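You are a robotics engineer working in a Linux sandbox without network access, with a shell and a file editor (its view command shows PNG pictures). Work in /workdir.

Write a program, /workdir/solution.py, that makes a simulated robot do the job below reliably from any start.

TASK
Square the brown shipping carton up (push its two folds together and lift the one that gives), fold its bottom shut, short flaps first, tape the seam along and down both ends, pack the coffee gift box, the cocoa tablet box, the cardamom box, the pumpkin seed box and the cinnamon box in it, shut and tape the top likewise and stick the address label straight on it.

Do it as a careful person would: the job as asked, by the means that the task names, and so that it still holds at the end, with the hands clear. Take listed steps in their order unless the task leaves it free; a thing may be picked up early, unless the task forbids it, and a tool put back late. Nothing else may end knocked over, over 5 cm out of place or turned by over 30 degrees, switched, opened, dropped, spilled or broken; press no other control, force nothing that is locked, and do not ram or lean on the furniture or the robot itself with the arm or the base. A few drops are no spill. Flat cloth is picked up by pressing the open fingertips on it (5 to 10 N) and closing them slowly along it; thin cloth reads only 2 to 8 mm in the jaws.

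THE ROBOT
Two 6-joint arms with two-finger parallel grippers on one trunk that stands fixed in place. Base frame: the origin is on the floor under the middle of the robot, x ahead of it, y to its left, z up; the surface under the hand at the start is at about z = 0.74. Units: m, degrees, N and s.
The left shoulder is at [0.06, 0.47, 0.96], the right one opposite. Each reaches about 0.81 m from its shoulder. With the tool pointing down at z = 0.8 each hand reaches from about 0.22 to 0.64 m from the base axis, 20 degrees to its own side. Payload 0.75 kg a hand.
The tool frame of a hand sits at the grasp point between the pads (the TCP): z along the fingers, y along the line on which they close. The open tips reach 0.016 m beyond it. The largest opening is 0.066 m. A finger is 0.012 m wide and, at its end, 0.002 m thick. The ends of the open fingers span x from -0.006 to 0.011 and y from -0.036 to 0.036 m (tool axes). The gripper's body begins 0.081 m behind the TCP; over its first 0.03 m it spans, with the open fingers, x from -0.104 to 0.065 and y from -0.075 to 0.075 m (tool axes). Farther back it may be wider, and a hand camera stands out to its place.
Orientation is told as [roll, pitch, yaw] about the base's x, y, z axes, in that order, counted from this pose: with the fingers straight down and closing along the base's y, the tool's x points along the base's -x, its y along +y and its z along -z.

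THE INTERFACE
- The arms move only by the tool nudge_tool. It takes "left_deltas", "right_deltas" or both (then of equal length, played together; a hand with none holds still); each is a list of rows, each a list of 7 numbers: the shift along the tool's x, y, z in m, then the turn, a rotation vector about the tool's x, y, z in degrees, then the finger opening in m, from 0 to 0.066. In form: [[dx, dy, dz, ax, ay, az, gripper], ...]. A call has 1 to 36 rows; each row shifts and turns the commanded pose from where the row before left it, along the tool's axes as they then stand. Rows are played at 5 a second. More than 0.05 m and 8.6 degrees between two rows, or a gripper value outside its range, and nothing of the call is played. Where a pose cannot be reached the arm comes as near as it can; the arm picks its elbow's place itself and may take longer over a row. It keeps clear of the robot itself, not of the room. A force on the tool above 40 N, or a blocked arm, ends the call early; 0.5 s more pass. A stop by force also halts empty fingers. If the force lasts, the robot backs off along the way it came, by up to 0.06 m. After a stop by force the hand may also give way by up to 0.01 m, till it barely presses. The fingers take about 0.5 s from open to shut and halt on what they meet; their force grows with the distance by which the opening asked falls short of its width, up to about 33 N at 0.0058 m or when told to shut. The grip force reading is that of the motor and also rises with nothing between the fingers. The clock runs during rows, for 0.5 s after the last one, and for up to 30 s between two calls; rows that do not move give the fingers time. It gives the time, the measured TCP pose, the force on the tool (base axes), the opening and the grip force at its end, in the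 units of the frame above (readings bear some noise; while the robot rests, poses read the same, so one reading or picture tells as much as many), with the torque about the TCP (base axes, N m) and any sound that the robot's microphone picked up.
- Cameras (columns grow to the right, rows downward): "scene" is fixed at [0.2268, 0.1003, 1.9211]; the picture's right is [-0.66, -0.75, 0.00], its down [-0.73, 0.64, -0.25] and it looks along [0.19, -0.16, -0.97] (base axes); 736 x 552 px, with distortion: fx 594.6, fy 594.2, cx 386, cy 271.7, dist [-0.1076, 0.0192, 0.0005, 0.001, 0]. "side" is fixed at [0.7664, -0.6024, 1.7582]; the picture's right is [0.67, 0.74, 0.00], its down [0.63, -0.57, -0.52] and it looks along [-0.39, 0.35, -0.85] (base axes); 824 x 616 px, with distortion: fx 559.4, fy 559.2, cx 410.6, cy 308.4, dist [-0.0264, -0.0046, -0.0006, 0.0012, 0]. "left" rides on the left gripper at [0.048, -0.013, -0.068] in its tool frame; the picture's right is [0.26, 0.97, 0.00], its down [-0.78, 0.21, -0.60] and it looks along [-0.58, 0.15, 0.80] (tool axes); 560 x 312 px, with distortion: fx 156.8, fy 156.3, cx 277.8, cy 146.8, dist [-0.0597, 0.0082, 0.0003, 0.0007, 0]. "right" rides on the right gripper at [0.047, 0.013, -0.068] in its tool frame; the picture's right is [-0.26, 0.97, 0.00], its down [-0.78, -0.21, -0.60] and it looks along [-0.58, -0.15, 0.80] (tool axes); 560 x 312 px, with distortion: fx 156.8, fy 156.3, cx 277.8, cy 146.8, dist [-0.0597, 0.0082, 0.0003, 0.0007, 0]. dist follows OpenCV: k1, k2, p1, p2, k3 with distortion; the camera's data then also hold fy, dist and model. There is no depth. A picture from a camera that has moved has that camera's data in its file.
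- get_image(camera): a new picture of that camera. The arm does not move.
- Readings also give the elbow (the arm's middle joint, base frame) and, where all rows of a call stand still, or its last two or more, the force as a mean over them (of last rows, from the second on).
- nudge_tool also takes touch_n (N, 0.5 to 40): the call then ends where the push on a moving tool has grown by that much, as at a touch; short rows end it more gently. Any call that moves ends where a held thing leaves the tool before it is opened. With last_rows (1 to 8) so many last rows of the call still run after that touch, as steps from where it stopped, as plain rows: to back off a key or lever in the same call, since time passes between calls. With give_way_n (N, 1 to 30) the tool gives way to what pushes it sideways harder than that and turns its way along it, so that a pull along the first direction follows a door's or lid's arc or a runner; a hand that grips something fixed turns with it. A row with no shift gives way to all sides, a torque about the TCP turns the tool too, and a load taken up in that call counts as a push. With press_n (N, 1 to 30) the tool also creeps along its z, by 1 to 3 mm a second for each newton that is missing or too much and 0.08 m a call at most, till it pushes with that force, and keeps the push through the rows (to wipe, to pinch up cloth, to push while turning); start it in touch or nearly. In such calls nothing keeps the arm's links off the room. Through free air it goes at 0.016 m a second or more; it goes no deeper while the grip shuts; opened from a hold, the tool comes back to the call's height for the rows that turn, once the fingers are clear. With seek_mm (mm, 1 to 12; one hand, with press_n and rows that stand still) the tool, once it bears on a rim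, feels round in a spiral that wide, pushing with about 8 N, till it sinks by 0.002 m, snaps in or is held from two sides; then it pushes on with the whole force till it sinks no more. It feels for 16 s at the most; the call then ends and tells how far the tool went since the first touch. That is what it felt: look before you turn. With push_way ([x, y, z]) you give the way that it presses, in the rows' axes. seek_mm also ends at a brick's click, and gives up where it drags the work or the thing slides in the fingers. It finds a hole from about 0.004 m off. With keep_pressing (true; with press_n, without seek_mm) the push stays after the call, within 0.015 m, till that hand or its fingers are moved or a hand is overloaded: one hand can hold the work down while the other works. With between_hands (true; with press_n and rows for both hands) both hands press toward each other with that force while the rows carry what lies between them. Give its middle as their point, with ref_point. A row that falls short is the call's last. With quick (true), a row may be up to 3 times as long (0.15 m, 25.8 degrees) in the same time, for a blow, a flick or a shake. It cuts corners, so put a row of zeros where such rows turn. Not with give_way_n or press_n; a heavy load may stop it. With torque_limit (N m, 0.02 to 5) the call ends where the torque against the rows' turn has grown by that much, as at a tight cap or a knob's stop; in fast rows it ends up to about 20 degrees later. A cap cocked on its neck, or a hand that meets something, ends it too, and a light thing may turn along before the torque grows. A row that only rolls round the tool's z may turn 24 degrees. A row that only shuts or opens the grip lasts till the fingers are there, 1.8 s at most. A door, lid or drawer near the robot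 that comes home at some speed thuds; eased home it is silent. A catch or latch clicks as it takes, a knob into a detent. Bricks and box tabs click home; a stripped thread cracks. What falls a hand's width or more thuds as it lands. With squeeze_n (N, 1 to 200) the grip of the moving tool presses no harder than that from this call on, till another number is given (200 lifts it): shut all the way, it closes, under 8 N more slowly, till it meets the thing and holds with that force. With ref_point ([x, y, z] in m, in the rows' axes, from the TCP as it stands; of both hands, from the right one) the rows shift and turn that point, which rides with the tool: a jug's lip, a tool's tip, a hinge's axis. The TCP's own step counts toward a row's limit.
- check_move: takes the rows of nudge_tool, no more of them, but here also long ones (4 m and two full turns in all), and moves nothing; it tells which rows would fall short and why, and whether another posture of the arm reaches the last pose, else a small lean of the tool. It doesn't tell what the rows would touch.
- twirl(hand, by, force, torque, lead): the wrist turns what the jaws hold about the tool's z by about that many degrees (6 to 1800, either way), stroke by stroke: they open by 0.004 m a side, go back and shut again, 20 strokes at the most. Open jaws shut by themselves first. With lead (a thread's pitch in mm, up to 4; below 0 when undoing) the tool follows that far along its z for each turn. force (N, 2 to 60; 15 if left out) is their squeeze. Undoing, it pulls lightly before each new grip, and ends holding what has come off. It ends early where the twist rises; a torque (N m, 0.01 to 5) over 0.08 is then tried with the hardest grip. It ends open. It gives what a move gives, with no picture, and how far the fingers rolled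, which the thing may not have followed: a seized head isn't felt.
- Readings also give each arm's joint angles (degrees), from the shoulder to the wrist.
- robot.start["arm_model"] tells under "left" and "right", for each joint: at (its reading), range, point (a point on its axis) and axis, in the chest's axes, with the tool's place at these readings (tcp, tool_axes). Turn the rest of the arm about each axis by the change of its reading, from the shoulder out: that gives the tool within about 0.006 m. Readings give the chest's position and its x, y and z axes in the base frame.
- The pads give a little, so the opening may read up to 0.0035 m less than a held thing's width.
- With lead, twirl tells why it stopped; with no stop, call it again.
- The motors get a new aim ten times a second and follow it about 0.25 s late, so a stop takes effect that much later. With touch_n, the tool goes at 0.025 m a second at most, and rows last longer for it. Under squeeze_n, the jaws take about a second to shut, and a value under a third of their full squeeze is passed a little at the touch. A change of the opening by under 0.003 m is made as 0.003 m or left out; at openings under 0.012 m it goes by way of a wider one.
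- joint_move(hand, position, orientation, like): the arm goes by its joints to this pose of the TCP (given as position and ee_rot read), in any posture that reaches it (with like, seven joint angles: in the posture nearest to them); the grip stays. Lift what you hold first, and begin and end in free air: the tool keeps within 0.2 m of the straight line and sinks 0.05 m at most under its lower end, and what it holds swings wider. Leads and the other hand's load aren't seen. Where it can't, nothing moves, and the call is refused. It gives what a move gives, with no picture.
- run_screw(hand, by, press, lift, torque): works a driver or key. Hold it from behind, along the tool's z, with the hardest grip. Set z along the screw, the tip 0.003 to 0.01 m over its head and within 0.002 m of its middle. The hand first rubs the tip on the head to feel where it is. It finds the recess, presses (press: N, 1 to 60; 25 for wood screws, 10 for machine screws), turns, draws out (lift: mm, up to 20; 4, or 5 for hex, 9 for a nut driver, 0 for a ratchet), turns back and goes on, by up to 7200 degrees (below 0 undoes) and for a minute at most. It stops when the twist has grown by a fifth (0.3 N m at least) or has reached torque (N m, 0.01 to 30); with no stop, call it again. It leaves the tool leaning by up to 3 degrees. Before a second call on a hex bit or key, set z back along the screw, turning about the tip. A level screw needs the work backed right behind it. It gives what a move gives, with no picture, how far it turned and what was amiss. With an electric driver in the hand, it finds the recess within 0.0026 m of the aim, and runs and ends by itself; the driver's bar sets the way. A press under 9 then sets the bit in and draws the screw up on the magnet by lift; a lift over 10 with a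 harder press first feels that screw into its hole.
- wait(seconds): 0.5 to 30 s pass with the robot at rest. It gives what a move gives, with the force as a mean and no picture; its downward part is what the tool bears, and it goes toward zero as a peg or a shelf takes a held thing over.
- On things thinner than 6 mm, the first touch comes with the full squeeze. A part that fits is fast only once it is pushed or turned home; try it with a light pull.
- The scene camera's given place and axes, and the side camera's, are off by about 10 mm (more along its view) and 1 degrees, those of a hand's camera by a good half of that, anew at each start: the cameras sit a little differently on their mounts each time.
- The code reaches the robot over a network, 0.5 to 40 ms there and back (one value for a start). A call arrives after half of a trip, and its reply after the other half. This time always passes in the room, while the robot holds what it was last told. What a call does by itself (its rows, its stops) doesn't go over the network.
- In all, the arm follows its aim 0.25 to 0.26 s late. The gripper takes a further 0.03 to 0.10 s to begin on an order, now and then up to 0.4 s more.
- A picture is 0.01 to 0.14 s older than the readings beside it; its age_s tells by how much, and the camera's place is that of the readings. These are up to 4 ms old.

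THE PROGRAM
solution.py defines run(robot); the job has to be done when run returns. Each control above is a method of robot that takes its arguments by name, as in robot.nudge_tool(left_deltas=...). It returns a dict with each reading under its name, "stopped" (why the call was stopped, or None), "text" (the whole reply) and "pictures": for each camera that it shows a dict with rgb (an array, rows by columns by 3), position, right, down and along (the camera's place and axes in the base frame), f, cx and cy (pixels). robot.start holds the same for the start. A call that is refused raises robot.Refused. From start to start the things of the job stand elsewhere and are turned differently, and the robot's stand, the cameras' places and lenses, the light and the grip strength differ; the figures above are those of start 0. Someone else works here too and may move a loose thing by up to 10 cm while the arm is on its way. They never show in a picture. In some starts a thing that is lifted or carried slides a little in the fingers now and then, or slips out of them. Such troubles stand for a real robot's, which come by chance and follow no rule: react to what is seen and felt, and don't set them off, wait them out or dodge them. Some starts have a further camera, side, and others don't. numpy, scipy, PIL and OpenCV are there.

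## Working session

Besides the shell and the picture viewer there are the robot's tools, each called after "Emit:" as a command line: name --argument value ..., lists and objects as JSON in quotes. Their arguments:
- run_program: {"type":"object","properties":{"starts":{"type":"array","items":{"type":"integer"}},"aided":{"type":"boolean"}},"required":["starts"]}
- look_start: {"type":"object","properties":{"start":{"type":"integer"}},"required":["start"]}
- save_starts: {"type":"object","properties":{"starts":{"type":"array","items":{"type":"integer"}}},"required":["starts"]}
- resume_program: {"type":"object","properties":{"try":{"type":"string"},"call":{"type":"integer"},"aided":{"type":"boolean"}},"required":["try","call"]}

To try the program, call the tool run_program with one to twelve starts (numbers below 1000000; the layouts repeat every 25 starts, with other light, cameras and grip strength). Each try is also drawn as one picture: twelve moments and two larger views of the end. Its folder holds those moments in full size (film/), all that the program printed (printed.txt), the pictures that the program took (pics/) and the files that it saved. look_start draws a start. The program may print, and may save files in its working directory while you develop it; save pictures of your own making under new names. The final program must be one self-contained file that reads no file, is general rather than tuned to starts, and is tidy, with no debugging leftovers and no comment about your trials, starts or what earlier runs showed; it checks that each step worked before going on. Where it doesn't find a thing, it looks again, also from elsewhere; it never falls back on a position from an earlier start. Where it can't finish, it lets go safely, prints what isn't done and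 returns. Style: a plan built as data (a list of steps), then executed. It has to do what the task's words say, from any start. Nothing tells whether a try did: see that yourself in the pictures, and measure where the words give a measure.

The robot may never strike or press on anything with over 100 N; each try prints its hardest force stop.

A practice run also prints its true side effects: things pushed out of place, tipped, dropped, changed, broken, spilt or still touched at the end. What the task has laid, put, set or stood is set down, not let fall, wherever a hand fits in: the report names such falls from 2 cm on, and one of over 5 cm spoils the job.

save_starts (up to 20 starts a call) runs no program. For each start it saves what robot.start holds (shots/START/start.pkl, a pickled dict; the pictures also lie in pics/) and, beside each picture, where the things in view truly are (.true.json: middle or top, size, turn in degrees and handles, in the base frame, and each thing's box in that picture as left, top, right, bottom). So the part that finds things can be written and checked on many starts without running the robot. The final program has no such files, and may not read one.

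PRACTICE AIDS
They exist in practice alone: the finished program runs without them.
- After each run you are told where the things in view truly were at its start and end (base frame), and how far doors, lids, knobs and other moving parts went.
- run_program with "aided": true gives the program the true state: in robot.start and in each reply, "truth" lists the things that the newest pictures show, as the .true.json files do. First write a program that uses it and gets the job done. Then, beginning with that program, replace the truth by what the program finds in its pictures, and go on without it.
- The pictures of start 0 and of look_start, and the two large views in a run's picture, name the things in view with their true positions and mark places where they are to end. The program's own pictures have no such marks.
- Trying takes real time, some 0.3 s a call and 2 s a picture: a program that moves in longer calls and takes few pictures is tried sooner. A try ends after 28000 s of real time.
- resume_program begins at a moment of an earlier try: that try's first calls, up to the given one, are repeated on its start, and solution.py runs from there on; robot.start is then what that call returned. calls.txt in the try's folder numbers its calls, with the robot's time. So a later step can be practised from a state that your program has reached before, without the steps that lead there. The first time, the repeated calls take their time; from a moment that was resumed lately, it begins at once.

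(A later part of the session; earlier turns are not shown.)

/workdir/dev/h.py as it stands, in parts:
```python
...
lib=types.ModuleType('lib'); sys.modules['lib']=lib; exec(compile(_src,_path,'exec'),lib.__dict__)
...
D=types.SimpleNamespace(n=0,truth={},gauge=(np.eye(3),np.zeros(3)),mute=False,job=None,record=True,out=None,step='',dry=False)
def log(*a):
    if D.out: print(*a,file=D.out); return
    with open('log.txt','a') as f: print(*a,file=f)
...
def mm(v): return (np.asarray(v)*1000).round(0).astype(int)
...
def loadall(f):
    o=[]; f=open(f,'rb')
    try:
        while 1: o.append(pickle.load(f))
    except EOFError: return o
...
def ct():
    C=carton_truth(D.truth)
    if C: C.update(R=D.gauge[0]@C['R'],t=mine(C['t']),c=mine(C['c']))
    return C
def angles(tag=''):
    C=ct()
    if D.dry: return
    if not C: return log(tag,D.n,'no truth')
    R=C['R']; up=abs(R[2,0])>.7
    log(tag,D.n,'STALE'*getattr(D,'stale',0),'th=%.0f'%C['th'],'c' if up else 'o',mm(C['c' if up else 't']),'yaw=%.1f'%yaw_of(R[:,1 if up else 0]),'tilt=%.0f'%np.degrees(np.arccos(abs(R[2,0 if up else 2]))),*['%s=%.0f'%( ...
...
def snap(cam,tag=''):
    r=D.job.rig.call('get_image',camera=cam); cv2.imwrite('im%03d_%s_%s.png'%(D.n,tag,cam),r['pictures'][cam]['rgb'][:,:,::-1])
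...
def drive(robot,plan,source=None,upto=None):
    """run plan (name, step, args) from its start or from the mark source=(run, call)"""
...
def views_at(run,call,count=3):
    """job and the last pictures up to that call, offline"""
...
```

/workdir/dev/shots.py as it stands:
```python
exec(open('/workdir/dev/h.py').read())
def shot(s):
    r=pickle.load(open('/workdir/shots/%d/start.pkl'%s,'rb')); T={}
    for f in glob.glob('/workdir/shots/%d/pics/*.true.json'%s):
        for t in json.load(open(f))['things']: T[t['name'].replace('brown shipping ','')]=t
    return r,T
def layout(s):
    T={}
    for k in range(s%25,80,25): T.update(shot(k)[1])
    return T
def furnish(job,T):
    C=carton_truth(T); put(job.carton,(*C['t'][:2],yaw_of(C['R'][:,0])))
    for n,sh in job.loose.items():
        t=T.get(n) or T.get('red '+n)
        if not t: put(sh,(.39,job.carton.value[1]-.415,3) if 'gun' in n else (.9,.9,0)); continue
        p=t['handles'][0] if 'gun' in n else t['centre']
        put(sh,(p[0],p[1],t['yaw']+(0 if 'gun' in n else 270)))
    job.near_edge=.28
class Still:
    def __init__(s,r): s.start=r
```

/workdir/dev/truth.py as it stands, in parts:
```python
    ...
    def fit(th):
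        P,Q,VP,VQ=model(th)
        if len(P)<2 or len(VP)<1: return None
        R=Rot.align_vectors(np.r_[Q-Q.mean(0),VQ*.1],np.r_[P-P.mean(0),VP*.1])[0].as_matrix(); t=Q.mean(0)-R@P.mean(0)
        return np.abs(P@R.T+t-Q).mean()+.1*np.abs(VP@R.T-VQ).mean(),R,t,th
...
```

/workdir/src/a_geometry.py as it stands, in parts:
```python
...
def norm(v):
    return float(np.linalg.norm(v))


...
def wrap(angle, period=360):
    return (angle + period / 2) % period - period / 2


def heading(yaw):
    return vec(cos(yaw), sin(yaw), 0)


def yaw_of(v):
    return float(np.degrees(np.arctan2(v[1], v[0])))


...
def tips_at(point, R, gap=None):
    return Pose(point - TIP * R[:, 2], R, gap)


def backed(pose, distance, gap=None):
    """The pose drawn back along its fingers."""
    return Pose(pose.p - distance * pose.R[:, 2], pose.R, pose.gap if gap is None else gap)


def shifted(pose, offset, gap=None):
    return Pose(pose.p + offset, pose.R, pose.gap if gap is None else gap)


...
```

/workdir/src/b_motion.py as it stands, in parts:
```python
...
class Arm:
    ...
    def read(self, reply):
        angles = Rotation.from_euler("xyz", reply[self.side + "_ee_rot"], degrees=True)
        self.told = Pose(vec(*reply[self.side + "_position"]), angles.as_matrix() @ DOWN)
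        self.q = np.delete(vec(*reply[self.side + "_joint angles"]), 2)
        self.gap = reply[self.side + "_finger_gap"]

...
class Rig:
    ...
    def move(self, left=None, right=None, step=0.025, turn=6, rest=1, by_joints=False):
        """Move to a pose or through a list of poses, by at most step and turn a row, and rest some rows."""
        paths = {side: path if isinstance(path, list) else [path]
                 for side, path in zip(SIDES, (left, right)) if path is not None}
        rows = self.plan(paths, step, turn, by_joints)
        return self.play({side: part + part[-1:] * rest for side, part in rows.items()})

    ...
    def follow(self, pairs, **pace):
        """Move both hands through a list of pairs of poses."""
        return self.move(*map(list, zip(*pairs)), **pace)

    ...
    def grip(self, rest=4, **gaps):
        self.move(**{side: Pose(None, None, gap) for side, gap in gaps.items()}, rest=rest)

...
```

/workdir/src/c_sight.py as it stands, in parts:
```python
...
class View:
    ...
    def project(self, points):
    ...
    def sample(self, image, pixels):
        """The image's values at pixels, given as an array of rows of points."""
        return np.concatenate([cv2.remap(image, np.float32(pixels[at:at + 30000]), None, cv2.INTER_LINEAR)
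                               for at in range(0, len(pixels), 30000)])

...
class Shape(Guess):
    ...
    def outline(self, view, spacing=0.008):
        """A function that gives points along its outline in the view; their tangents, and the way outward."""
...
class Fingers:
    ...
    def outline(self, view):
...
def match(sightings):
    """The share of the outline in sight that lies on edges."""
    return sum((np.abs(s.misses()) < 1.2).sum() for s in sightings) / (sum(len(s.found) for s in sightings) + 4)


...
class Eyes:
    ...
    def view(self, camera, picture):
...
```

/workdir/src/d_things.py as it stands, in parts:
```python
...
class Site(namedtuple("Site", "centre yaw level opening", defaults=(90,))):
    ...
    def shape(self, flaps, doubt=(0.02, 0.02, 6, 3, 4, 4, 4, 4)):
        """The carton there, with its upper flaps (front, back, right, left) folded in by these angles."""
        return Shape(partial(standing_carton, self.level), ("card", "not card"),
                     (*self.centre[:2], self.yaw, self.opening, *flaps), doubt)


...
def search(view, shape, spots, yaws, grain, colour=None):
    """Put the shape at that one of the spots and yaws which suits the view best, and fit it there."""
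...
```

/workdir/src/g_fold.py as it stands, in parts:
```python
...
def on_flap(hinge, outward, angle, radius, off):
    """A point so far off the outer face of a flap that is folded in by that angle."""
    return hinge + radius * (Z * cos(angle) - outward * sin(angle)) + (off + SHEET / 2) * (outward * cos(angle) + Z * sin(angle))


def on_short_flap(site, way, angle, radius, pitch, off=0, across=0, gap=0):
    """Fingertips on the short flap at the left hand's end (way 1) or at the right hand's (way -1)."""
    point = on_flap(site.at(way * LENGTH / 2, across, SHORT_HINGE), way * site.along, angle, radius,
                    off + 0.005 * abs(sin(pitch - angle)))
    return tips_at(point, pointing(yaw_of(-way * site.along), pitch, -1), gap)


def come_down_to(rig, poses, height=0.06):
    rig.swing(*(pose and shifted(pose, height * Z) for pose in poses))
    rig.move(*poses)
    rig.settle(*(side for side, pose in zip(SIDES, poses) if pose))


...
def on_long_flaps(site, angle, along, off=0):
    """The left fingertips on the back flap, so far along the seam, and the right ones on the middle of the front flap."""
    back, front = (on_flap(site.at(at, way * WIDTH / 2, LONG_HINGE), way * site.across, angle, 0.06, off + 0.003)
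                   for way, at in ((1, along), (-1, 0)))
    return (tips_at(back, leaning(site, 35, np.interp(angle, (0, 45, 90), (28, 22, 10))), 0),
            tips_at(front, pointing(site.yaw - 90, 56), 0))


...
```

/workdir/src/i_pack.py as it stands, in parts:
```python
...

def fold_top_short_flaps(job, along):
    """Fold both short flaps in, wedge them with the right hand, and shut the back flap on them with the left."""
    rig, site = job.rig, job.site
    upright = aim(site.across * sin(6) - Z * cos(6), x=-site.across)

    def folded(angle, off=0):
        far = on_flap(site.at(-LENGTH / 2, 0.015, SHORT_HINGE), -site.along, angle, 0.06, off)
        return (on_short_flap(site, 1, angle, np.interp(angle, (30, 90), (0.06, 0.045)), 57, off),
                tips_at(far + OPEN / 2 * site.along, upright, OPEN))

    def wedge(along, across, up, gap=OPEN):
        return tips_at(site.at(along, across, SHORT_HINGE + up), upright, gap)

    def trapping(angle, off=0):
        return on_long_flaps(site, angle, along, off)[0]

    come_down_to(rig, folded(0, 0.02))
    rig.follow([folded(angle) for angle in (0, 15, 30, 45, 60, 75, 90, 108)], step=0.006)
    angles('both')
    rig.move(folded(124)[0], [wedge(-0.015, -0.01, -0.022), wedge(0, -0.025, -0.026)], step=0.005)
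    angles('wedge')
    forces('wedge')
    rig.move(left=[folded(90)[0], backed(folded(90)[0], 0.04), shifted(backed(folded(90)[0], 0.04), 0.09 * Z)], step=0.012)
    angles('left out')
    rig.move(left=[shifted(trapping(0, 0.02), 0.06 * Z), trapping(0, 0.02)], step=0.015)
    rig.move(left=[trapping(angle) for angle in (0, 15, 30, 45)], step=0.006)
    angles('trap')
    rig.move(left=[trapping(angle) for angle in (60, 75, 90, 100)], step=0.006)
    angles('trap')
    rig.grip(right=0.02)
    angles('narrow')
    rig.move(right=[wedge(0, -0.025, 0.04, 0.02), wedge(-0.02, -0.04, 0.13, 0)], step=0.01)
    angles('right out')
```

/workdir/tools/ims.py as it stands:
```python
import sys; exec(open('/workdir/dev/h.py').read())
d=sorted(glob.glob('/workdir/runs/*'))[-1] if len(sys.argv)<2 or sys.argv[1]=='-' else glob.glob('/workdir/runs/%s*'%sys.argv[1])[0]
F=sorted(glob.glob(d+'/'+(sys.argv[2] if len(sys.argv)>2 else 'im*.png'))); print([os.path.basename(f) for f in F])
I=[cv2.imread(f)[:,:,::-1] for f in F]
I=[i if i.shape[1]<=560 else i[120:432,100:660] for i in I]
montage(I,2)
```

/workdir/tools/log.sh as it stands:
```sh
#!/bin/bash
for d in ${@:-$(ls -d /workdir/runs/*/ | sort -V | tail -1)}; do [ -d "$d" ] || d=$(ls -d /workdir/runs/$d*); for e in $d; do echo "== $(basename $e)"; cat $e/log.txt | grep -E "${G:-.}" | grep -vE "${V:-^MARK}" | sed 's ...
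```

View /workdir/tmp/m.png

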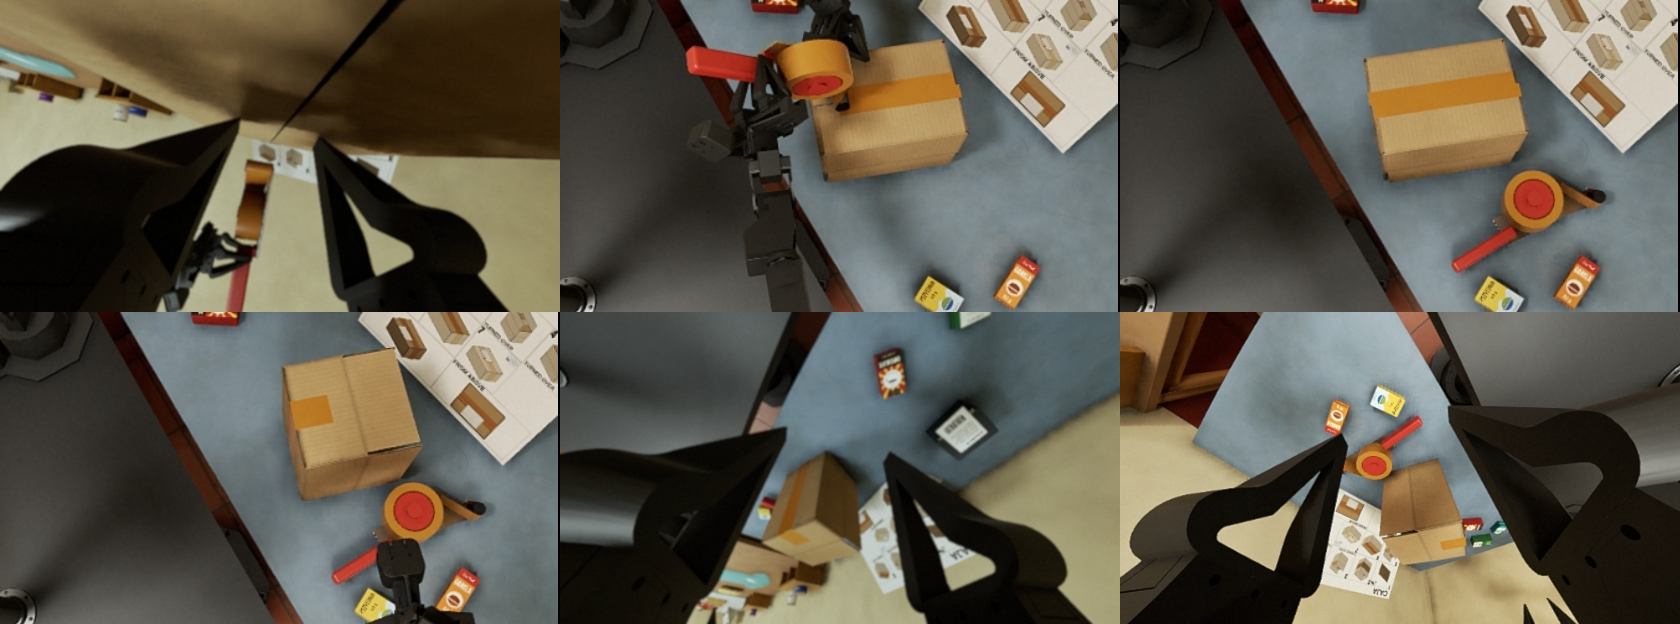

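```bash
cd /workdir && python - <<'E'
import re
def sub(f,a,b,n=1):
    s=open(f).read(); assert s.count(a)>=1,(f,a); open(f,'w').write(s.replace(a,b) if n==0 else s.replace(a,b,n))
f='src/i_pack.py'; s=open(f).read(); i=s.index('def fold_top_short_flaps')
s=s[:i]+'''def fold_top_short_flaps(job, along):
    """Fold both short flaps in, wedge them with the right hand's open fingers, and shut the back flap on them with the left."""
    rig, site = job.rig, job.site

    def upright(point, lean, gap=OPEN):
        return tips_at(point, aim(site.across * sin(lean) - Z * cos(lean), x=-site.across), gap)

    def folded(angle, off=0):
        far = on_flap(site.at(-LENGTH / 2, 0.008, SHORT_HINGE), -site.along, angle, 0.071, off)
        return (on_short_flap(site, 1, angle, np.interp(angle, (30, 90), (0.06, 0.045)), 57, off),
                upright(far + OPEN / 2 * site.along, 6))

    def wedge(along, across, up, lean=15, gap=OPEN):
        return upright(site.at(along, across, SHORT_HINGE + up), lean, gap)

    def trapping(angle, off=0):
        return on_long_flaps(site, angle, along, off)[0]

    come_down_to(rig, folded(0, 0.02))
    rig.follow([folded(angle) for angle in (0, 15, 30, 45, 60, 75, 90, 105)], step=0.006)
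    angles('both'); wedgelog()
    rig.move(folded(124)[0], [wedge(0, 0, -0.025, 10), wedge(0.003, -0.008, -0.042)], step=0.005)
    angles('wedge'); wedgelog()
    rig.move(left=[folded(90)[0], backed(folded(90)[0], 0.04), shifted(backed(folded(90)[0], 0.04), 0.09 * Z)], step=0.012)
    angles('left out'); wedgelog()
    rig.move(left=[shifted(trapping(0, 0.02), 0.06 * Z), trapping(0, 0.02)], step=0.015)
    rig.move(left=[trapping(angle) for angle in (0, 15, 30, 45)], step=0.006)
    angles('trap'); snap('scene'); snap('left')
    rig.move(left=[trapping(angle) for angle in (60, 75)], step=0.006)
    angles('trap')
    rig.grip(right=0.02)
    angles('narrow')
    rig.move(right=[backed(rig.right.goal, 0.07), wedge(-0.02, -0.05, 0.13, 10, 0)], step=0.01)
    rig.move(left=[trapping(angle) for angle in (90, 100)], step=0.006)
    angles('right out'); snap('scene')
'''
open(f,'w').write(s)
open('dev/h.py','a').write('''def wedgelog():
    if D.dry: return
    C=ct(); site=D.job.site; a=D.job.rig.right
    if not C: return
    t=heading(yaw_of(C['R'][:,1])); t=t*np.sign(t@site.along); M=np.array([t,np.cross(t,Z),Z])
    log('   right tips',mm(M@(a.tips-C['c'])-SHORT_HINGE*Z),'lag',mm(M@a.lag),'slid',mm(M@(C['c']-site.centre))[:2],'%.1f'%wrap(yaw_of(t)-site.yaw))
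lib.wedgelog=wedgelog
''')
E
cat dev/drypatch.py; sed -n 60,90p tools/dry2.py; python tools/dry2.py shorts2 4 11
cat > solution.py <<'E'
exec(open('/workdir/dev/h.py').read())
def run(robot):
    drive(robot,PLAN,('087_start11',329))
E
V=xx G=MARK tools/log.sh 087_start11 | tr '\n' ' '
```

```text
lib.taped=lambda *a:1
_pressing=lib.pressing; lib.pressing=lambda site,slip,*a:_pressing(site,np.zeros(6),*a)
_norm=lib.norm
lib.DRY=True
    for s in map(int,sys.argv[2:] or range(25)):
        M=Mock(shot(s)[0]); D.job=M.job=job=Job(M); furnish(job,layout(s)); job.rig.swing(PARKED,PARKED)
        for name,step,*args in PLAN[1:]:
            del ROWS[:],EAS[:]; O=obst(job)
            try: step(job,*args)
            except Trouble as e: print(s,name,e,[f.lineno for f in traceback.extract_tb(e.__traceback__)][1:3]); break
            if name in names or names==['all']: check(job,name,O,W,s)
            if name==names[-1]: break
    for (name,key),(v,s,txt) in W.items():
        if v<LIM[key.split()[-1]]: print('%-8s %-8s %5.0f start %2d %s | %s'%(name,key,v,s,txt,LINES[int(str(txt).split()[0])-1].strip()[:70]))
== 087_start11 MARK 0 survey MARK 31 open MARK 52 stand MARK 65 square MARK 80 shorts MARK 97 turn MARK 110 longs MARK 120 gun1 MARK 141 tape1 MARK 165 far MARK 179 gunback1 MARK 192 flip1 MARK 205 flip2 MARK 218 topack MARK 218 coffee MARK 235 cocoa MARK 251 cardamom MARK 269 pumpkin MARK 297 cinnamon MARK 316 towork MARK 329 shorts2 MARK 341 longs2 MARK 351 trouble Traceback (most recent call last):
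  File "/workdir/tools/dry2.py", line 64, in <module>
    try: step(job,*args)
         ~~~~^^^^^^^^^^^
  File "/workdir/tmp/lib_12028.py", line 1569, in fold_top_short_flaps
    angles('trap'); snap('scene'); snap('left')
                    ~~~~^^^^^^^^^
  File "<string>", line 77, in snap
  File "<string>", line 36, in call
  File "/workdir/tmp/lib_12028.py", line 366, in call
    reply = getattr(self.robot, name)(**arguments)
            ~~~~~~~^^^^^^^^^^^^^^^^^^
AttributeError: 'Mock' object has no attribute 'get_image'
```

```bash
cd /workdir && echo 'lib.snap=lambda *a:None' >> dev/drypatch.py && python tools/dry2.py shorts2,longs2 4 11
```

```text
shorts2  r1560 ease   -26 start 11 1560 | come_down_to(rig, folded(0, 0.02))
shorts2  r1561 ease   -19 start 11 1561 | rig.follow([folded(angle) for angle in (0, 15, 30, 45, 60, 75, 90, 105
shorts2  hands        4 start 11 1563 | rig.move(folded(124)[0], [wedge(0, 0, -0.025, 10), wedge(0.003, -0.008
```

Emit:
resume_program --try "087_start11" --call 329 --aided true

```text
start 11: the program ran to its end; ended at 1031 s after 121 calls; force stops 0; side effects: none; picture: runs/088_start11/film.png
truly, at the start (base frame, m): coffee gift box middle [0.41, 0.563, 0.76], turned 61.0 degrees; brown shipping carton inside top [0.303, 0.176, 0.828], turned -88.0 degrees; cocoa tablet box middle [0.394, 0.373, 0.758], turned -125.0 degrees; cardamom box middle [0.296, 0.504, 0.755], turned -51.0 degrees; pumpkin seed box middle [0.347, -0.315, 0.756], turned 26.0 degrees; cinnamon box middle [0.487, -0.362, 0.754], turned -65.0 degrees; address label middle [0.62, 0.387, 0.815], turned -88.0 degrees; brown shipping carton left wall middle [0.346, 0.212, 0.749], turned to 2.0 degrees (shut 90.0, open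 0.0); brown shipping carton left top flap middle [0.436, 0.216, 0.749], turned to 0.0 degrees (shut 90.0, open 0.0); brown shipping carton left bottom flap middle [0.256, 0.209, 0.749], turned to 0.0 degrees (shut 90.0, open 0.0); brown shipping carton front top flap middle [0.441, 0.181, 0.742], turned to 0.0 degrees (shut 90.0, open 0.0); brown shipping carton front bottom flap middle [0.254, 0.174, 0.742], turned to 0.0 degrees (shut 90.0, open 0.0); label feeder middle [0.646, 0.388, 0.777], turned -88.0 degrees; red tape gun middle [0.458, -0.19, 0.769], turned 0.0 degrees
truly, at the end (base frame, m): brown shipping carton middle [0.349, -0.076, 0.792], turned 158.0 degrees; coffee gift box middle [0.42, -0.067, 0.767], turned -108.0 degrees; brown shipping carton inside top [0.381, 0.004, 0.748], turned 158.0 degrees; cocoa tablet box middle [0.317, -0.019, 0.765], turned -112.0 degrees; cardamom box middle [0.36, 0.056, 0.762], turned -110.0 degrees; pumpkin seed box middle [0.451, 0.022, 0.763], turned 68.0 degrees; cinnamon box middle [0.447, 0.009, 0.793], turned 70.0 degrees; address label middle [0.402, 0.04, 0.845], turned -110.0 degrees
truly, parts that move: brown shipping carton left wall turns from 90 (shut) to 0 (open) degrees: 2 at the start, 2 to 135 on the way, 91.9 at the end; brown shipping carton left top flap turns from 90 (shut) to 0 (open) degrees: 0 at the start, -1.3 to 108.1 on the way, 90 at the end; brown shipping carton left bottom flap turns from 90 (shut) to 0 (open) degrees: 0 at the start, -0.8 to 172 on the way, 89.7 at the end; brown shipping carton front top flap turns from 90 (shut) to 0 (open) degrees: 0 at the start, -8 to 90.3 on the way, 90.1 at the end; brown shipping carton front bottom flap turns from 90 (shut) to 0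 (open) degrees: 0 at the start, -3.3 to 90.3 on the way, 90 at the end; brown shipping carton back top flap turns from 90 (shut) to 0 (open) degrees: 0 at the start, -2.3 to 90.3 on the way, 90.3 at the end; brown shipping carton right top flap turns from 90 (shut) to 0 (open) degrees: -0 at the start, -0 to 105.4 on the way, 90 at the end; brown shipping carton back wall turns from 90 (shut) to 0 (open) degrees: 178 at the start, 45 to 178 on the way, 88.1 at the end
```

```bash
cd /workdir && V='^MARK|^ *[0-9]+ want' tools/log.sh 088; python tools/ims.py 088
```

```text
== 088_start11
both 334 th=92 c [424 11 792] yaw=-22.1 bb=90 lb=90 lt=95 rt=86 lag [4 -3 10] [3 1 12]
 right tips [-19 9 -4] lag [-2 2 12] slid [-2 2] -0.7
wedge 335 th=92 c [424 11 792] yaw=-22.2 bb=90 fb=90 lb=90 ft=-8 lt=108 rt=105 lag [3 -2 8] [4 3 10]
 right tips [2 -5 -32] lag [-2 4 10] slid [-1 1] -0.8
left out 336 th=92 c [423 9 793] yaw=-22.7 bb=90 fb=90 lb=90 ft=-8 lt=108 rt=105 lag [-2 0 -5] [3 1 10]
 right tips [3 -5 -32] lag [-3 2 10] slid [-2 -1] -1.3
trap 338 th=92 c [423 5 793] yaw=-22.0 bb=90 fb=90 lb=90 bt=35 ft=-6 lt=108 rt=105 lag [7 4 4] [4 -2 9]
trap 341 th=92 c [423 5 793] yaw=-22.0 bb=90 fb=90 lb=90 bt=66 ft=-6 lt=108 rt=105 lag [7 2 7] [4 -2 9]
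narrow 342 th=92 c [422 4 793] yaw=-21.7 bb=90 fb=90 lb=90 bt=66 ft=-5 lt=89 rt=87 lag [6 1 7] [3 -2 10]
right out 344 th=92 c [419 0 792] yaw=-21.8 bb=90 fb=90 bt=89 lt=90 rt=90 lag [2 -5 10] [3 -2 0]
done 0s 345 th=92 c [419 0 792] yaw=-21.8 bb=90 fb=90 bt=89 lt=90 rt=90 lag [2 -5 10] [3 -2 0]
long 350 th=92 c [424 5 792] yaw=-19.1 bb=90 fb=90 bt=90 ft=90 lt=90 rt=90 lag [5 -2 9] [4 3 10]
tips [8 -11 5]
done 0s 355 th=92 c [423 -4 792] yaw=-21.4 bb=90 fb=90 bt=90 ft=90 lt=90 rt=90 lag [8 -10 31] [2 1 -3]
 over 357 tape [371 -218] 3 err [2 0] 0.8 match 0.88
shut 360 roller in hand [182 34 -4] turn [0.1 0.4 0.9] gap 0.0219 lag [0 0 -1] [35 34 100 -1 46 -147]
rolled 361 roller in hand [178 26 -13] turn [0.7 3.8 0.2] gap 0.0219 lag [2 0 2] [-3 33 113 86 91 -174]
up 364 roller in hand [178 25 -14] turn [0.7 4.2 0.2] gap 0.0219 lag [0 0 2] [-3 22 113 86 92 -162]
high 366 roller in hand [177 27 1] turn [0.5 2.6 -0.2] gap 0.0219 lag [-2 1 0] [20 0 65 0 26 0]
low 369 roller in hand [178 26 -2] turn [0.5 2.7 -0.4] gap 0.0219 lag [-1 0 3] [20 0 118 0 -28 0]
done 0s 369 th=92 c [423 -4 792] yaw=-21.5 bb=90 fb=90 bt=90 ft=90 rt=90 lag [8 -12 31] [-1 0 3]
 seen 373 [421 -5] [159 88 90 90 90 90] err [-2 -1] yaw 0.2 th -4.2 match 0.95
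measured [187 26 -8] ['0.64', '0.62'] 374 roller in hand [179 26 -6] turn [0.4 2.4 0.4] gap 0.0219 lag [1 -1 1] [25 37 69 -75 -47 63]
SND 379 snap rip rip
 seen 391 [421 -5] [159 88 90 90 90 90] err [-2 -1] yaw 0.2 th -4.3 match 0.67
SND 399 snap
done 1s 400 th=92 c [423 -4 792] yaw=-21.4 bb=90 bt=90 ft=90 lt=90 rt=90 lag [1 -1 -2] [0 1 -5]
over 407 roller in hand [182 27 -15] turn [0.8 4.4 0.8] gap 0.0219 lag [0 0 0] [-3 22 113 86 92 -162]
laid 409 roller in hand [186 30 -5] turn [0.1 0.8 -0.6] gap 0.0219 lag [-1 -1 -2] [35 34 100 0 46 -148]
 seen 413 [421 -5] [159 87 90 90 90 90] err [-3 -1] yaw 0.4 th -4.6 match 0.80
 orange [1.53 1.55 0.67 0.72]
taped 1.0
done 0s 413 STALE th=92 c [423 -4 792] yaw=-21.4 fb=90 lb=90 bt=90 ft=90 lt=90 rt=90 lag [-1 -6 3] [-1 1 0]
 over 417 addr [612 398] 183 err [-3 0] 0.0 match 0.95
 label at 424 hand [-1 -18 44] site [-37 447 -29] yaw -88.0 tilt 0 z [0.814, 0.816] size [0.076, 0.114, 0.0] feeder (array([646, 388]), -88.0) gap 0.0299 lag [-1 -1 -2] [
 label up 427 hand [-1 7 45] site [43 410 107] yaw -88.0 tilt 35 z [0.921, 0.981] size [0.076, 0.114, 0.0] feeder (array([646, 388]), -88.0) gap 0.0002 lag [0 1 -1] [-2 3
done 0s 427 th=92 c [423 -4 792] yaw=-21.4 bb=90 bt=90 lt=90 rt=90 lag [0 1 -1] [-2 3 -1]
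 seen 431 [421 -5] [159 87 90 90 90 90] err [-3 -1] yaw 0.7 th -5.0 match 0.69
held [0 2 0] [-0.9354 37.1005] 0.9512195121951219
 label held 431 hand [-1 6 46] site [-17 42 66] yaw -112.0 tilt 41 z [0.874, 0.945] size [0.076, 0.114, 0.0] feeder (array([646, 388]), -88.0) gap 0.0002 lag [-1 0 1] [-2
 label laid 435 hand [-1 -20 43] site [-8 44 9] yaw -111.0 tilt 1 z [0.844, 0.862] size [0.076, 0.114, 0.0] feeder (array([646, 388]), -88.0) gap 0.0002 lag [3 2 7] [-2 3
 label drawn 439 hand [-1 -33 67] site [-5 44 2] yaw -111.0 tilt 0 z [0.844, 0.847] size [0.076, 0.114, 0.0] feeder (array([646, 388]), -88.0) gap 0.0082 lag [3 2 -2] [2 
done 0s 440 th=92 c [423 -3 792] yaw=-21.5 bb=90 lb=90 bt=90 ft=90 lt=90 rt=90 lag [2 2 -2] [-2 -2 -9]
 label rubbed 443 hand [-45 1 81] site [-1 43 1] yaw -111.0 tilt 0 z [0.844, 0.846] size [0.076, 0.114, 0.0] feeder (array([646, 388]), -88.0) gap 0.0 lag [6 -2 19] [1 -1
 443 th=92 c [419 -2 792] yaw=-21.5 bb=90 fb=90 lb=90 bt=90 ft=90 lt=90 rt=90 lag [6 -2 19] [1 -1 -8]
 label rubbed 445 hand [-41 0 74] site [6 43 1] yaw -112.0 tilt 0 z [0.844, 0.845] size [0.076, 0.114, 0.0] feeder (array([646, 388]), -88.0) gap 0.0 lag [6 -3 19] [2 0 -
 445 th=92 c [411 1 792] yaw=-22.2 bb=90 fb=90 lb=90 bt=90 ft=90 lt=90 rt=90 lag [6 -3 19] [2 0 -7]
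 label rubbed 447 hand [-25 -2 50] site [36 41 1] yaw -110.0 tilt 0 z [0.844, 0.845] size [0.076, 0.114, 0.0] feeder (array([646, 388]), -88.0) gap 0.0 lag [4 -5 19] [1 -
 447 th=92 c [384 11 792] yaw=-20.9 bb=90 lb=90 bt=90 ft=90 lt=90 rt=90 lag [4 -5 19] [1 -1 -8]
 seen 450 [382 10] [160 87 90 90 90 90] err [-2 -2] yaw 0.5 th -4.5 match 0.86
label 0.9583333333333334 [-3 42] 0.943457710697885
done 0s 450 STALE th=92 c [384 11 792] yaw=-21.0 bb=90 fb=90 bt=90 ft=90 lt=90 rt=90 lag [2 -2 0] [-1 2 0]
['im339__scene.png', 'im340__left.png', 'im345__scene.png']
```

View /workdir/tmp/m.png

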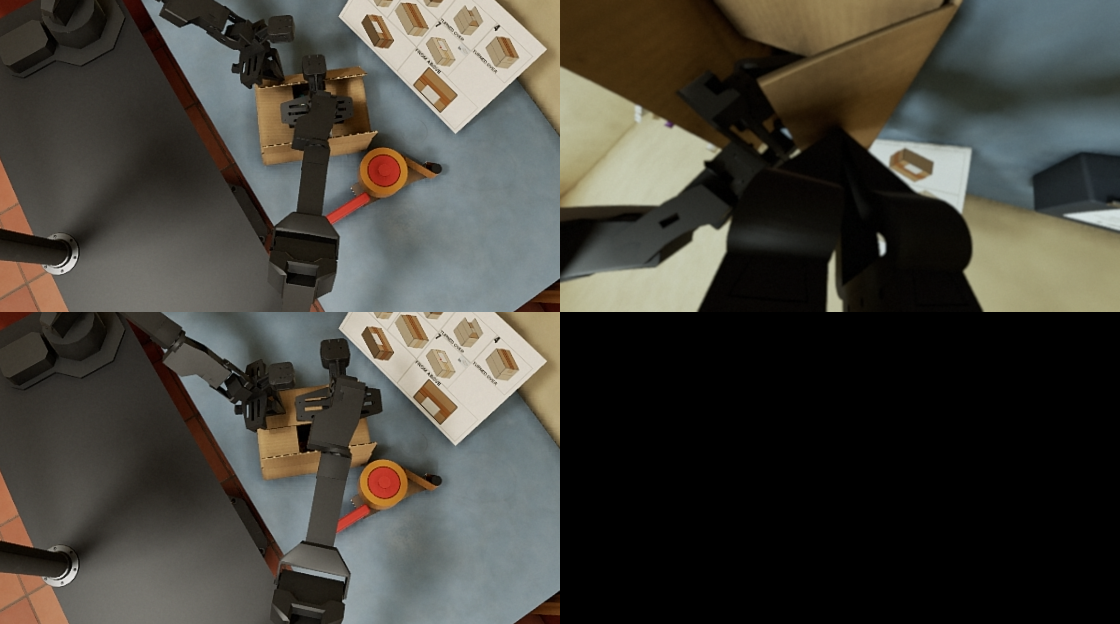

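```bash
cd /workdir && V=xx G='^ *[0-9]+ want|SND' tools/log.sh 088; python -c "
import cv2,numpy as np,pickle
exec(open('dev/h.py').read())
R={n:(k,r) for n,k,r in loadall('runs/088_start11/replies.pkl')}
print(R[379][1]['text'][-400:])
"; ls runs/088_start11 runs/088_start11/film
```

```text
== 088_start11
 378 want [-139 8] 84 true [-139 -4 5] al 82 ax [1 0] lag [-8 -2 -9] slid [-2 2] -0.2 fl 90 90 90 90 rips 1
SND 379 snap rip rip
 379 want [-139 46] 82 true [-138 -4 51] al 80 ax [1 1] lag [-9 -2 -11] slid [-2 2] -0.2 fl 90 90 90 90 rips 3
 380 want [-134 63] 80 true [-107 6 70] al 85 ax [-1 -1] lag [2 4 -8] slid [-2 2] -0.2 fl 90 90 90 90 rips 3
 381 want [-121 70] 78 true [-101 4 70] al 82 ax [-1 0] lag [1 3 -7] slid [-2 2] -0.2 fl 90 90 90 90 rips 3
 382 want [-100 70] 76 true [-85 7 70] al 79 ax [-1 -2] lag [0 1 6] slid [-2 2] -0.2 fl 90 90 90 90 rips 4
 383 want [-85 70] 76 true [-73 8 70] al 78 ax [-1 -2] lag [0 2 7] slid [-2 2] -0.2 fl 90 90 90 90 rips 5
 384 want [-85 70] 76 true [-72 8 70] al 78 ax [-1 -2] lag [2 1 12] slid [-2 2] -0.2 fl 90 90 90 90 rips 5
 388 want [-40 70] 66 true [-18 8 71] al 70 ax [-1 -2] lag [1 1 15] slid [-2 2] -0.1 fl 90 90 90 rips 7
 389 want [20 70] 52 true [37 7 70] al 55 ax [-1 -2] lag [1 0 15] slid [-2 2] -0.1 fl 90 90 90 rips 10
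 390 want [70 70] 40 true [83 5 70] al 43 ax [0 -2] lag [1 1 15] slid [-2 2] -0.1 fl 90 90 90 rips 12
 392 want [100 70] 34 true [111 5 71] al 36 ax [0 -2] lag [1 1 15] slid [-2 2] -0.2 fl 90 90 90 rips 14
 393 want [120 70] 33 true [145 -3 52] al 40 ax [1 0] lag [1 0 6] slid [-2 2] -0.2 fl 90 90 90 rips 14
 394 want [139 66] 32 true [159 -7 56] al 37 ax [1 1] lag [1 -1 4] slid [-2 2] -0.2 fl 90 90 90 rips 14
 395 want [143 50] 30 true [158 -5 46] al 34 ax [1 0] lag [2 0 6] slid [-2 2] -0.2 fl 90 90 90 rips 14
 396 want [139 38] 30 true [140 -6 40] al 31 ax [1 0] lag [10 -1 7] slid [-2 2] -0.2 fl 90 90 90 rips 14
 397 want [139 16] 30 true [140 -7 15] al 31 ax [1 0] lag [8 -1 6] slid [-2 2] -0.2 fl 90 90 90 rips 15
 398 want [139 16] 30 true [140 -7 16] al 31 ax [1 1] lag [11 0 7] slid [-2 2] -0.2 fl 90 90 90 rips 15
SND 399 snap
1.6]
right_ft_torque: [-0.05, -0.76, 0.13]
right_finger_gap: 0.0237
right_grip_force: 27.9
right_joint angles: [28.5, 32.3, 0.0, 90.1, -56.6, -51.2, 43.3]
right_elbow: [0.2452, -0.3689, 1.1819]
right joints allow a turn about the tool's z of: [130.0, -220.0]
chest position: [-0.0001, 0.0001, 0.9599]
chest axes: [[1.0, 0.0, 0.0001], [0.0, 1.0, 0.0001], [-0.0001, -0.0001, 1.0]]
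heard: snap, rip, rip
runs/088_start11:
calls.txt
film
film.png
fit357.jpg
fit373.jpg
fit391.jpg
fit413.jpg
fit417.jpg
fit431.jpg
fit450.jpg
im339__scene.png
im340__left.png
im345__scene.png
lib.py
log.txt
marks.pkl
pics
printed.txt
replies.pkl
solution.py

runs/088_start11/film:
00_0s.png
01_59s.png
02_107s.png
03_164s.png
04_231s.png
05_326s.png
06_404s.png
07_571s.png
08_757s.png
09_867s.png
10_968s.png
11_1031s.png
```

View /workdir/runs/088_start11/film.png

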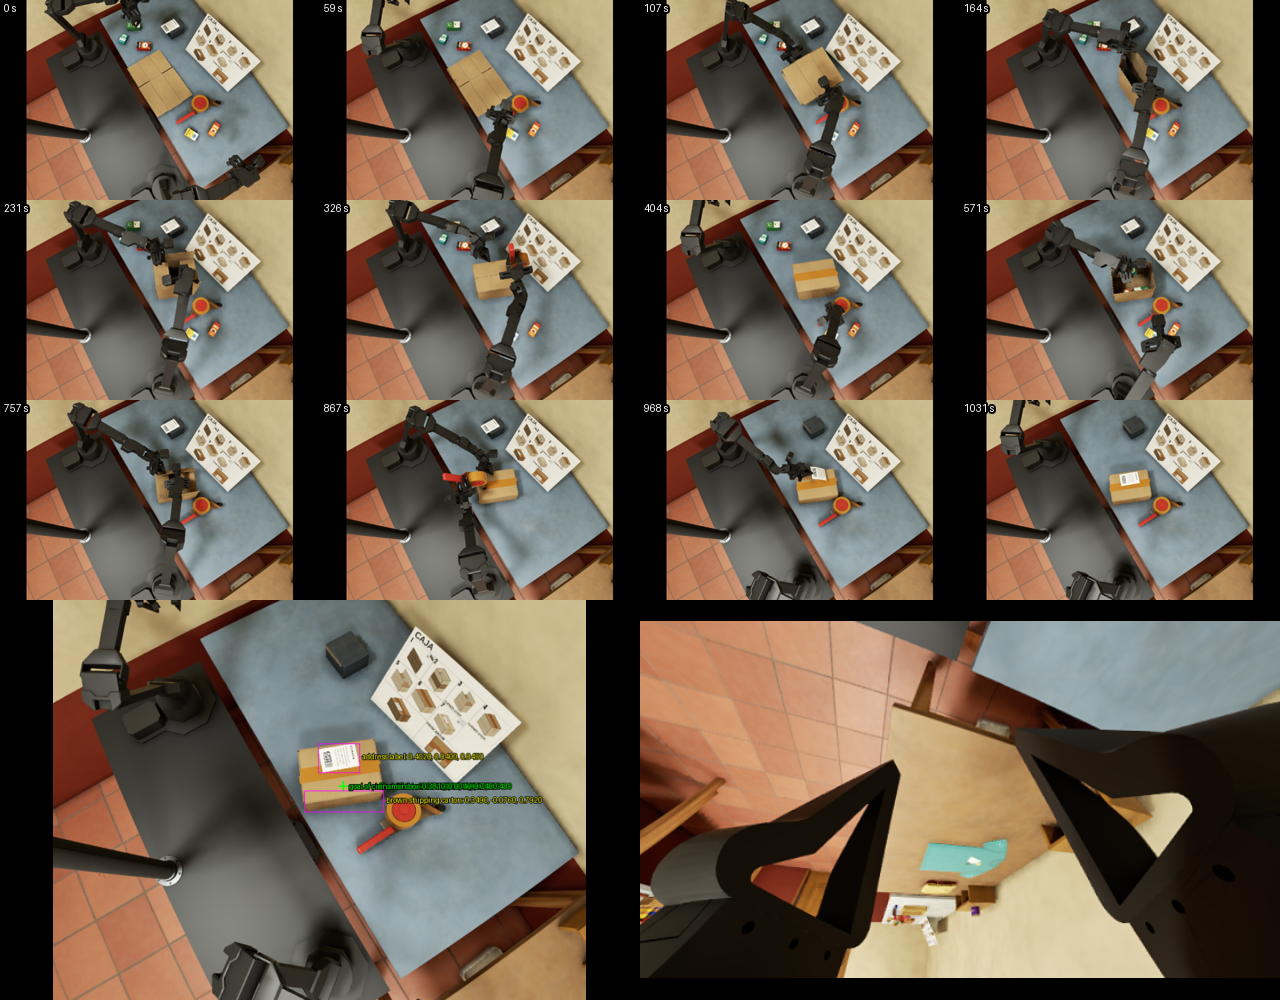

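```bash
cd /workdir && cat > tmp/e.py <<'E'
exec(open('/workdir/dev/h.py').read())
def on_edges(view, shape,thr):
    edges = np.linalg.norm(cv2.morphologyEx(view.colours, cv2.MORPH_GRADIENT, np.ones((3, 3))), axis=2)
    points = shape.outline(view, 0.004)[0]()
    return (view.sample(edges, view.project(points)[:, None]) > thr).sum() / (len(points) + 4)
rng=np.random.default_rng(0)
for run,n,name in [('087_start11',221,'coffee gift box'),('087_start11',238,'cocoa tablet box'),('087_start11',254,'cardamom box'),('087_start11',272,'pumpkin seed box'),('087_start11',301,'cinnamon box'),('087_start11',124,'tape gun'),('088',417,'address label')]:
    job,(V,)=views_at(run,n,1); sh=job.loose[name]; m=match(fit([(V,sh)],[sh],(14,7,3))); v0=sh.value.copy()
    T=(.1,.15,.2); o=[on_edges(V,sh,t) for t in T]; bad=[]; back=0
    for k in range(25):
        put(sh,v0+[*(rng.uniform(.015,.1)*heading(rng.uniform(0,360))[:2]),rng.uniform(-20,20)])
        m2=match(fit([(V,sh)],[sh],(14,7,3)))
        if norm(sh.value[:2]-v0[:2])>.005: bad.append([m2]+[on_edges(V,sh,t) for t in T])
    print(name,'%.2f'%m,np.round(o,2),'bad',len(bad),np.max(bad,0).round(2))
E
python tmp/e.py
```

```text
coffee gift box 0.45 [0.87 0.85 0.82] bad 22 [0.26 0.63 0.61 0.61]
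cocoa tablet box 0.52 [0.95 0.92 0.86] bad 23 [0.36 0.7  0.68 0.66]
cardamom box 0.51 [0.95 0.94 0.88] bad 21 [0.38 0.49 0.45 0.4 ]Traceback (most recent call last):
  File "/workdir/tmp/e.py", line 13, in <module>
    if norm(sh.value[:2]-v0[:2])>.005: bad.append([m2]+[on_edges(V,sh,t) for t in T])
                                                        ~~~~~~~~^^^^^^^^
  File "/workdir/tmp/e.py", line 5, in on_edges
    return (view.sample(edges, view.project(points)[:, None]) > thr).sum() / (len(points) + 4)
            ~~~~~~~~~~~^^^^^^^^^^^^^^^^^^^^^^^^^^^^^^^^^^^^^^
  File "/workdir/tmp/lib_12263.py", line 550, in sample
    return np.concatenate([cv2.remap(image, np.float32(pixels[at:at + 30000]), None, cv2.INTER_LINEAR)
           ~~~~~~~~~~~~~~^^^^^^^^^^^^^^^^^^^^^^^^^^^^^^^^^^^^^^^^^^^^^^^^^^^^^^^^^^^^^^^^^^^^^^^^^^^^^
                           for at in range(0, len(pixels), 30000)])
                           ^^^^^^^^^^^^^^^^^^^^^^^^^^^^^^^^^^^^^^^^
ValueError: need at least one array to concatenate
```

```bash
cd /workdir && cat > tools/sub.py <<'E'
def sub(f,a,b,n=1):
    f='/workdir/src/'+f if '/' not in f else f
    s=open(f).read(); assert s.count(a)>=1,(f,a); assert n==0 or s.count(a)==1,('many',f,a); open(f,'w').write(s.replace(a,b))
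def redef(f,name,new):
    """replace a top-level function"""
    import re
    f='/workdir/src/'+f; s=open(f).read(); i=s.index('def %s('%name); m=re.search(r'\n\n\n',s[i:])
    open(f,'w').write(s[:i]+new.strip('\n')+(s[i+m.start():] if m else '\n'))
E
python - <<'E'
exec(open('tools/sub.py').read())
sub('c_sight.py','''        return np.concatenate([cv2.remap(image, np.float32(pixels[at:at + 30000]), None, cv2.INTER_LINEAR)
                               for at in range(0, len(pixels), 30000)])''','''        parts = [cv2.remap(image, np.float32(pixels[at:at + 30000]), None, cv2.INTER_LINEAR) for at in range(0, len(pixels), 30000)]
        return np.concatenate(parts) if parts else np.zeros(pixels.shape[:2] + image.shape[2:])''')
E
python tmp/e.py | tail -4
```

```text
pumpkin seed box 0.38 [0.73 0.73 0.72] bad 25 [0.22 0.65 0.64 0.64]
cinnamon box 0.76 [0.94 0.94 0.94] bad 24 [0.55 0.83 0.77 0.71]
tape gun 0.79 [0.94 0.94 0.92] bad 21 [0.55 0.74 0.67 0.66]
address label 0.95 [0.98 0.98 0.98] bad 22 [0.72 0.84 0.84 0.79]
```

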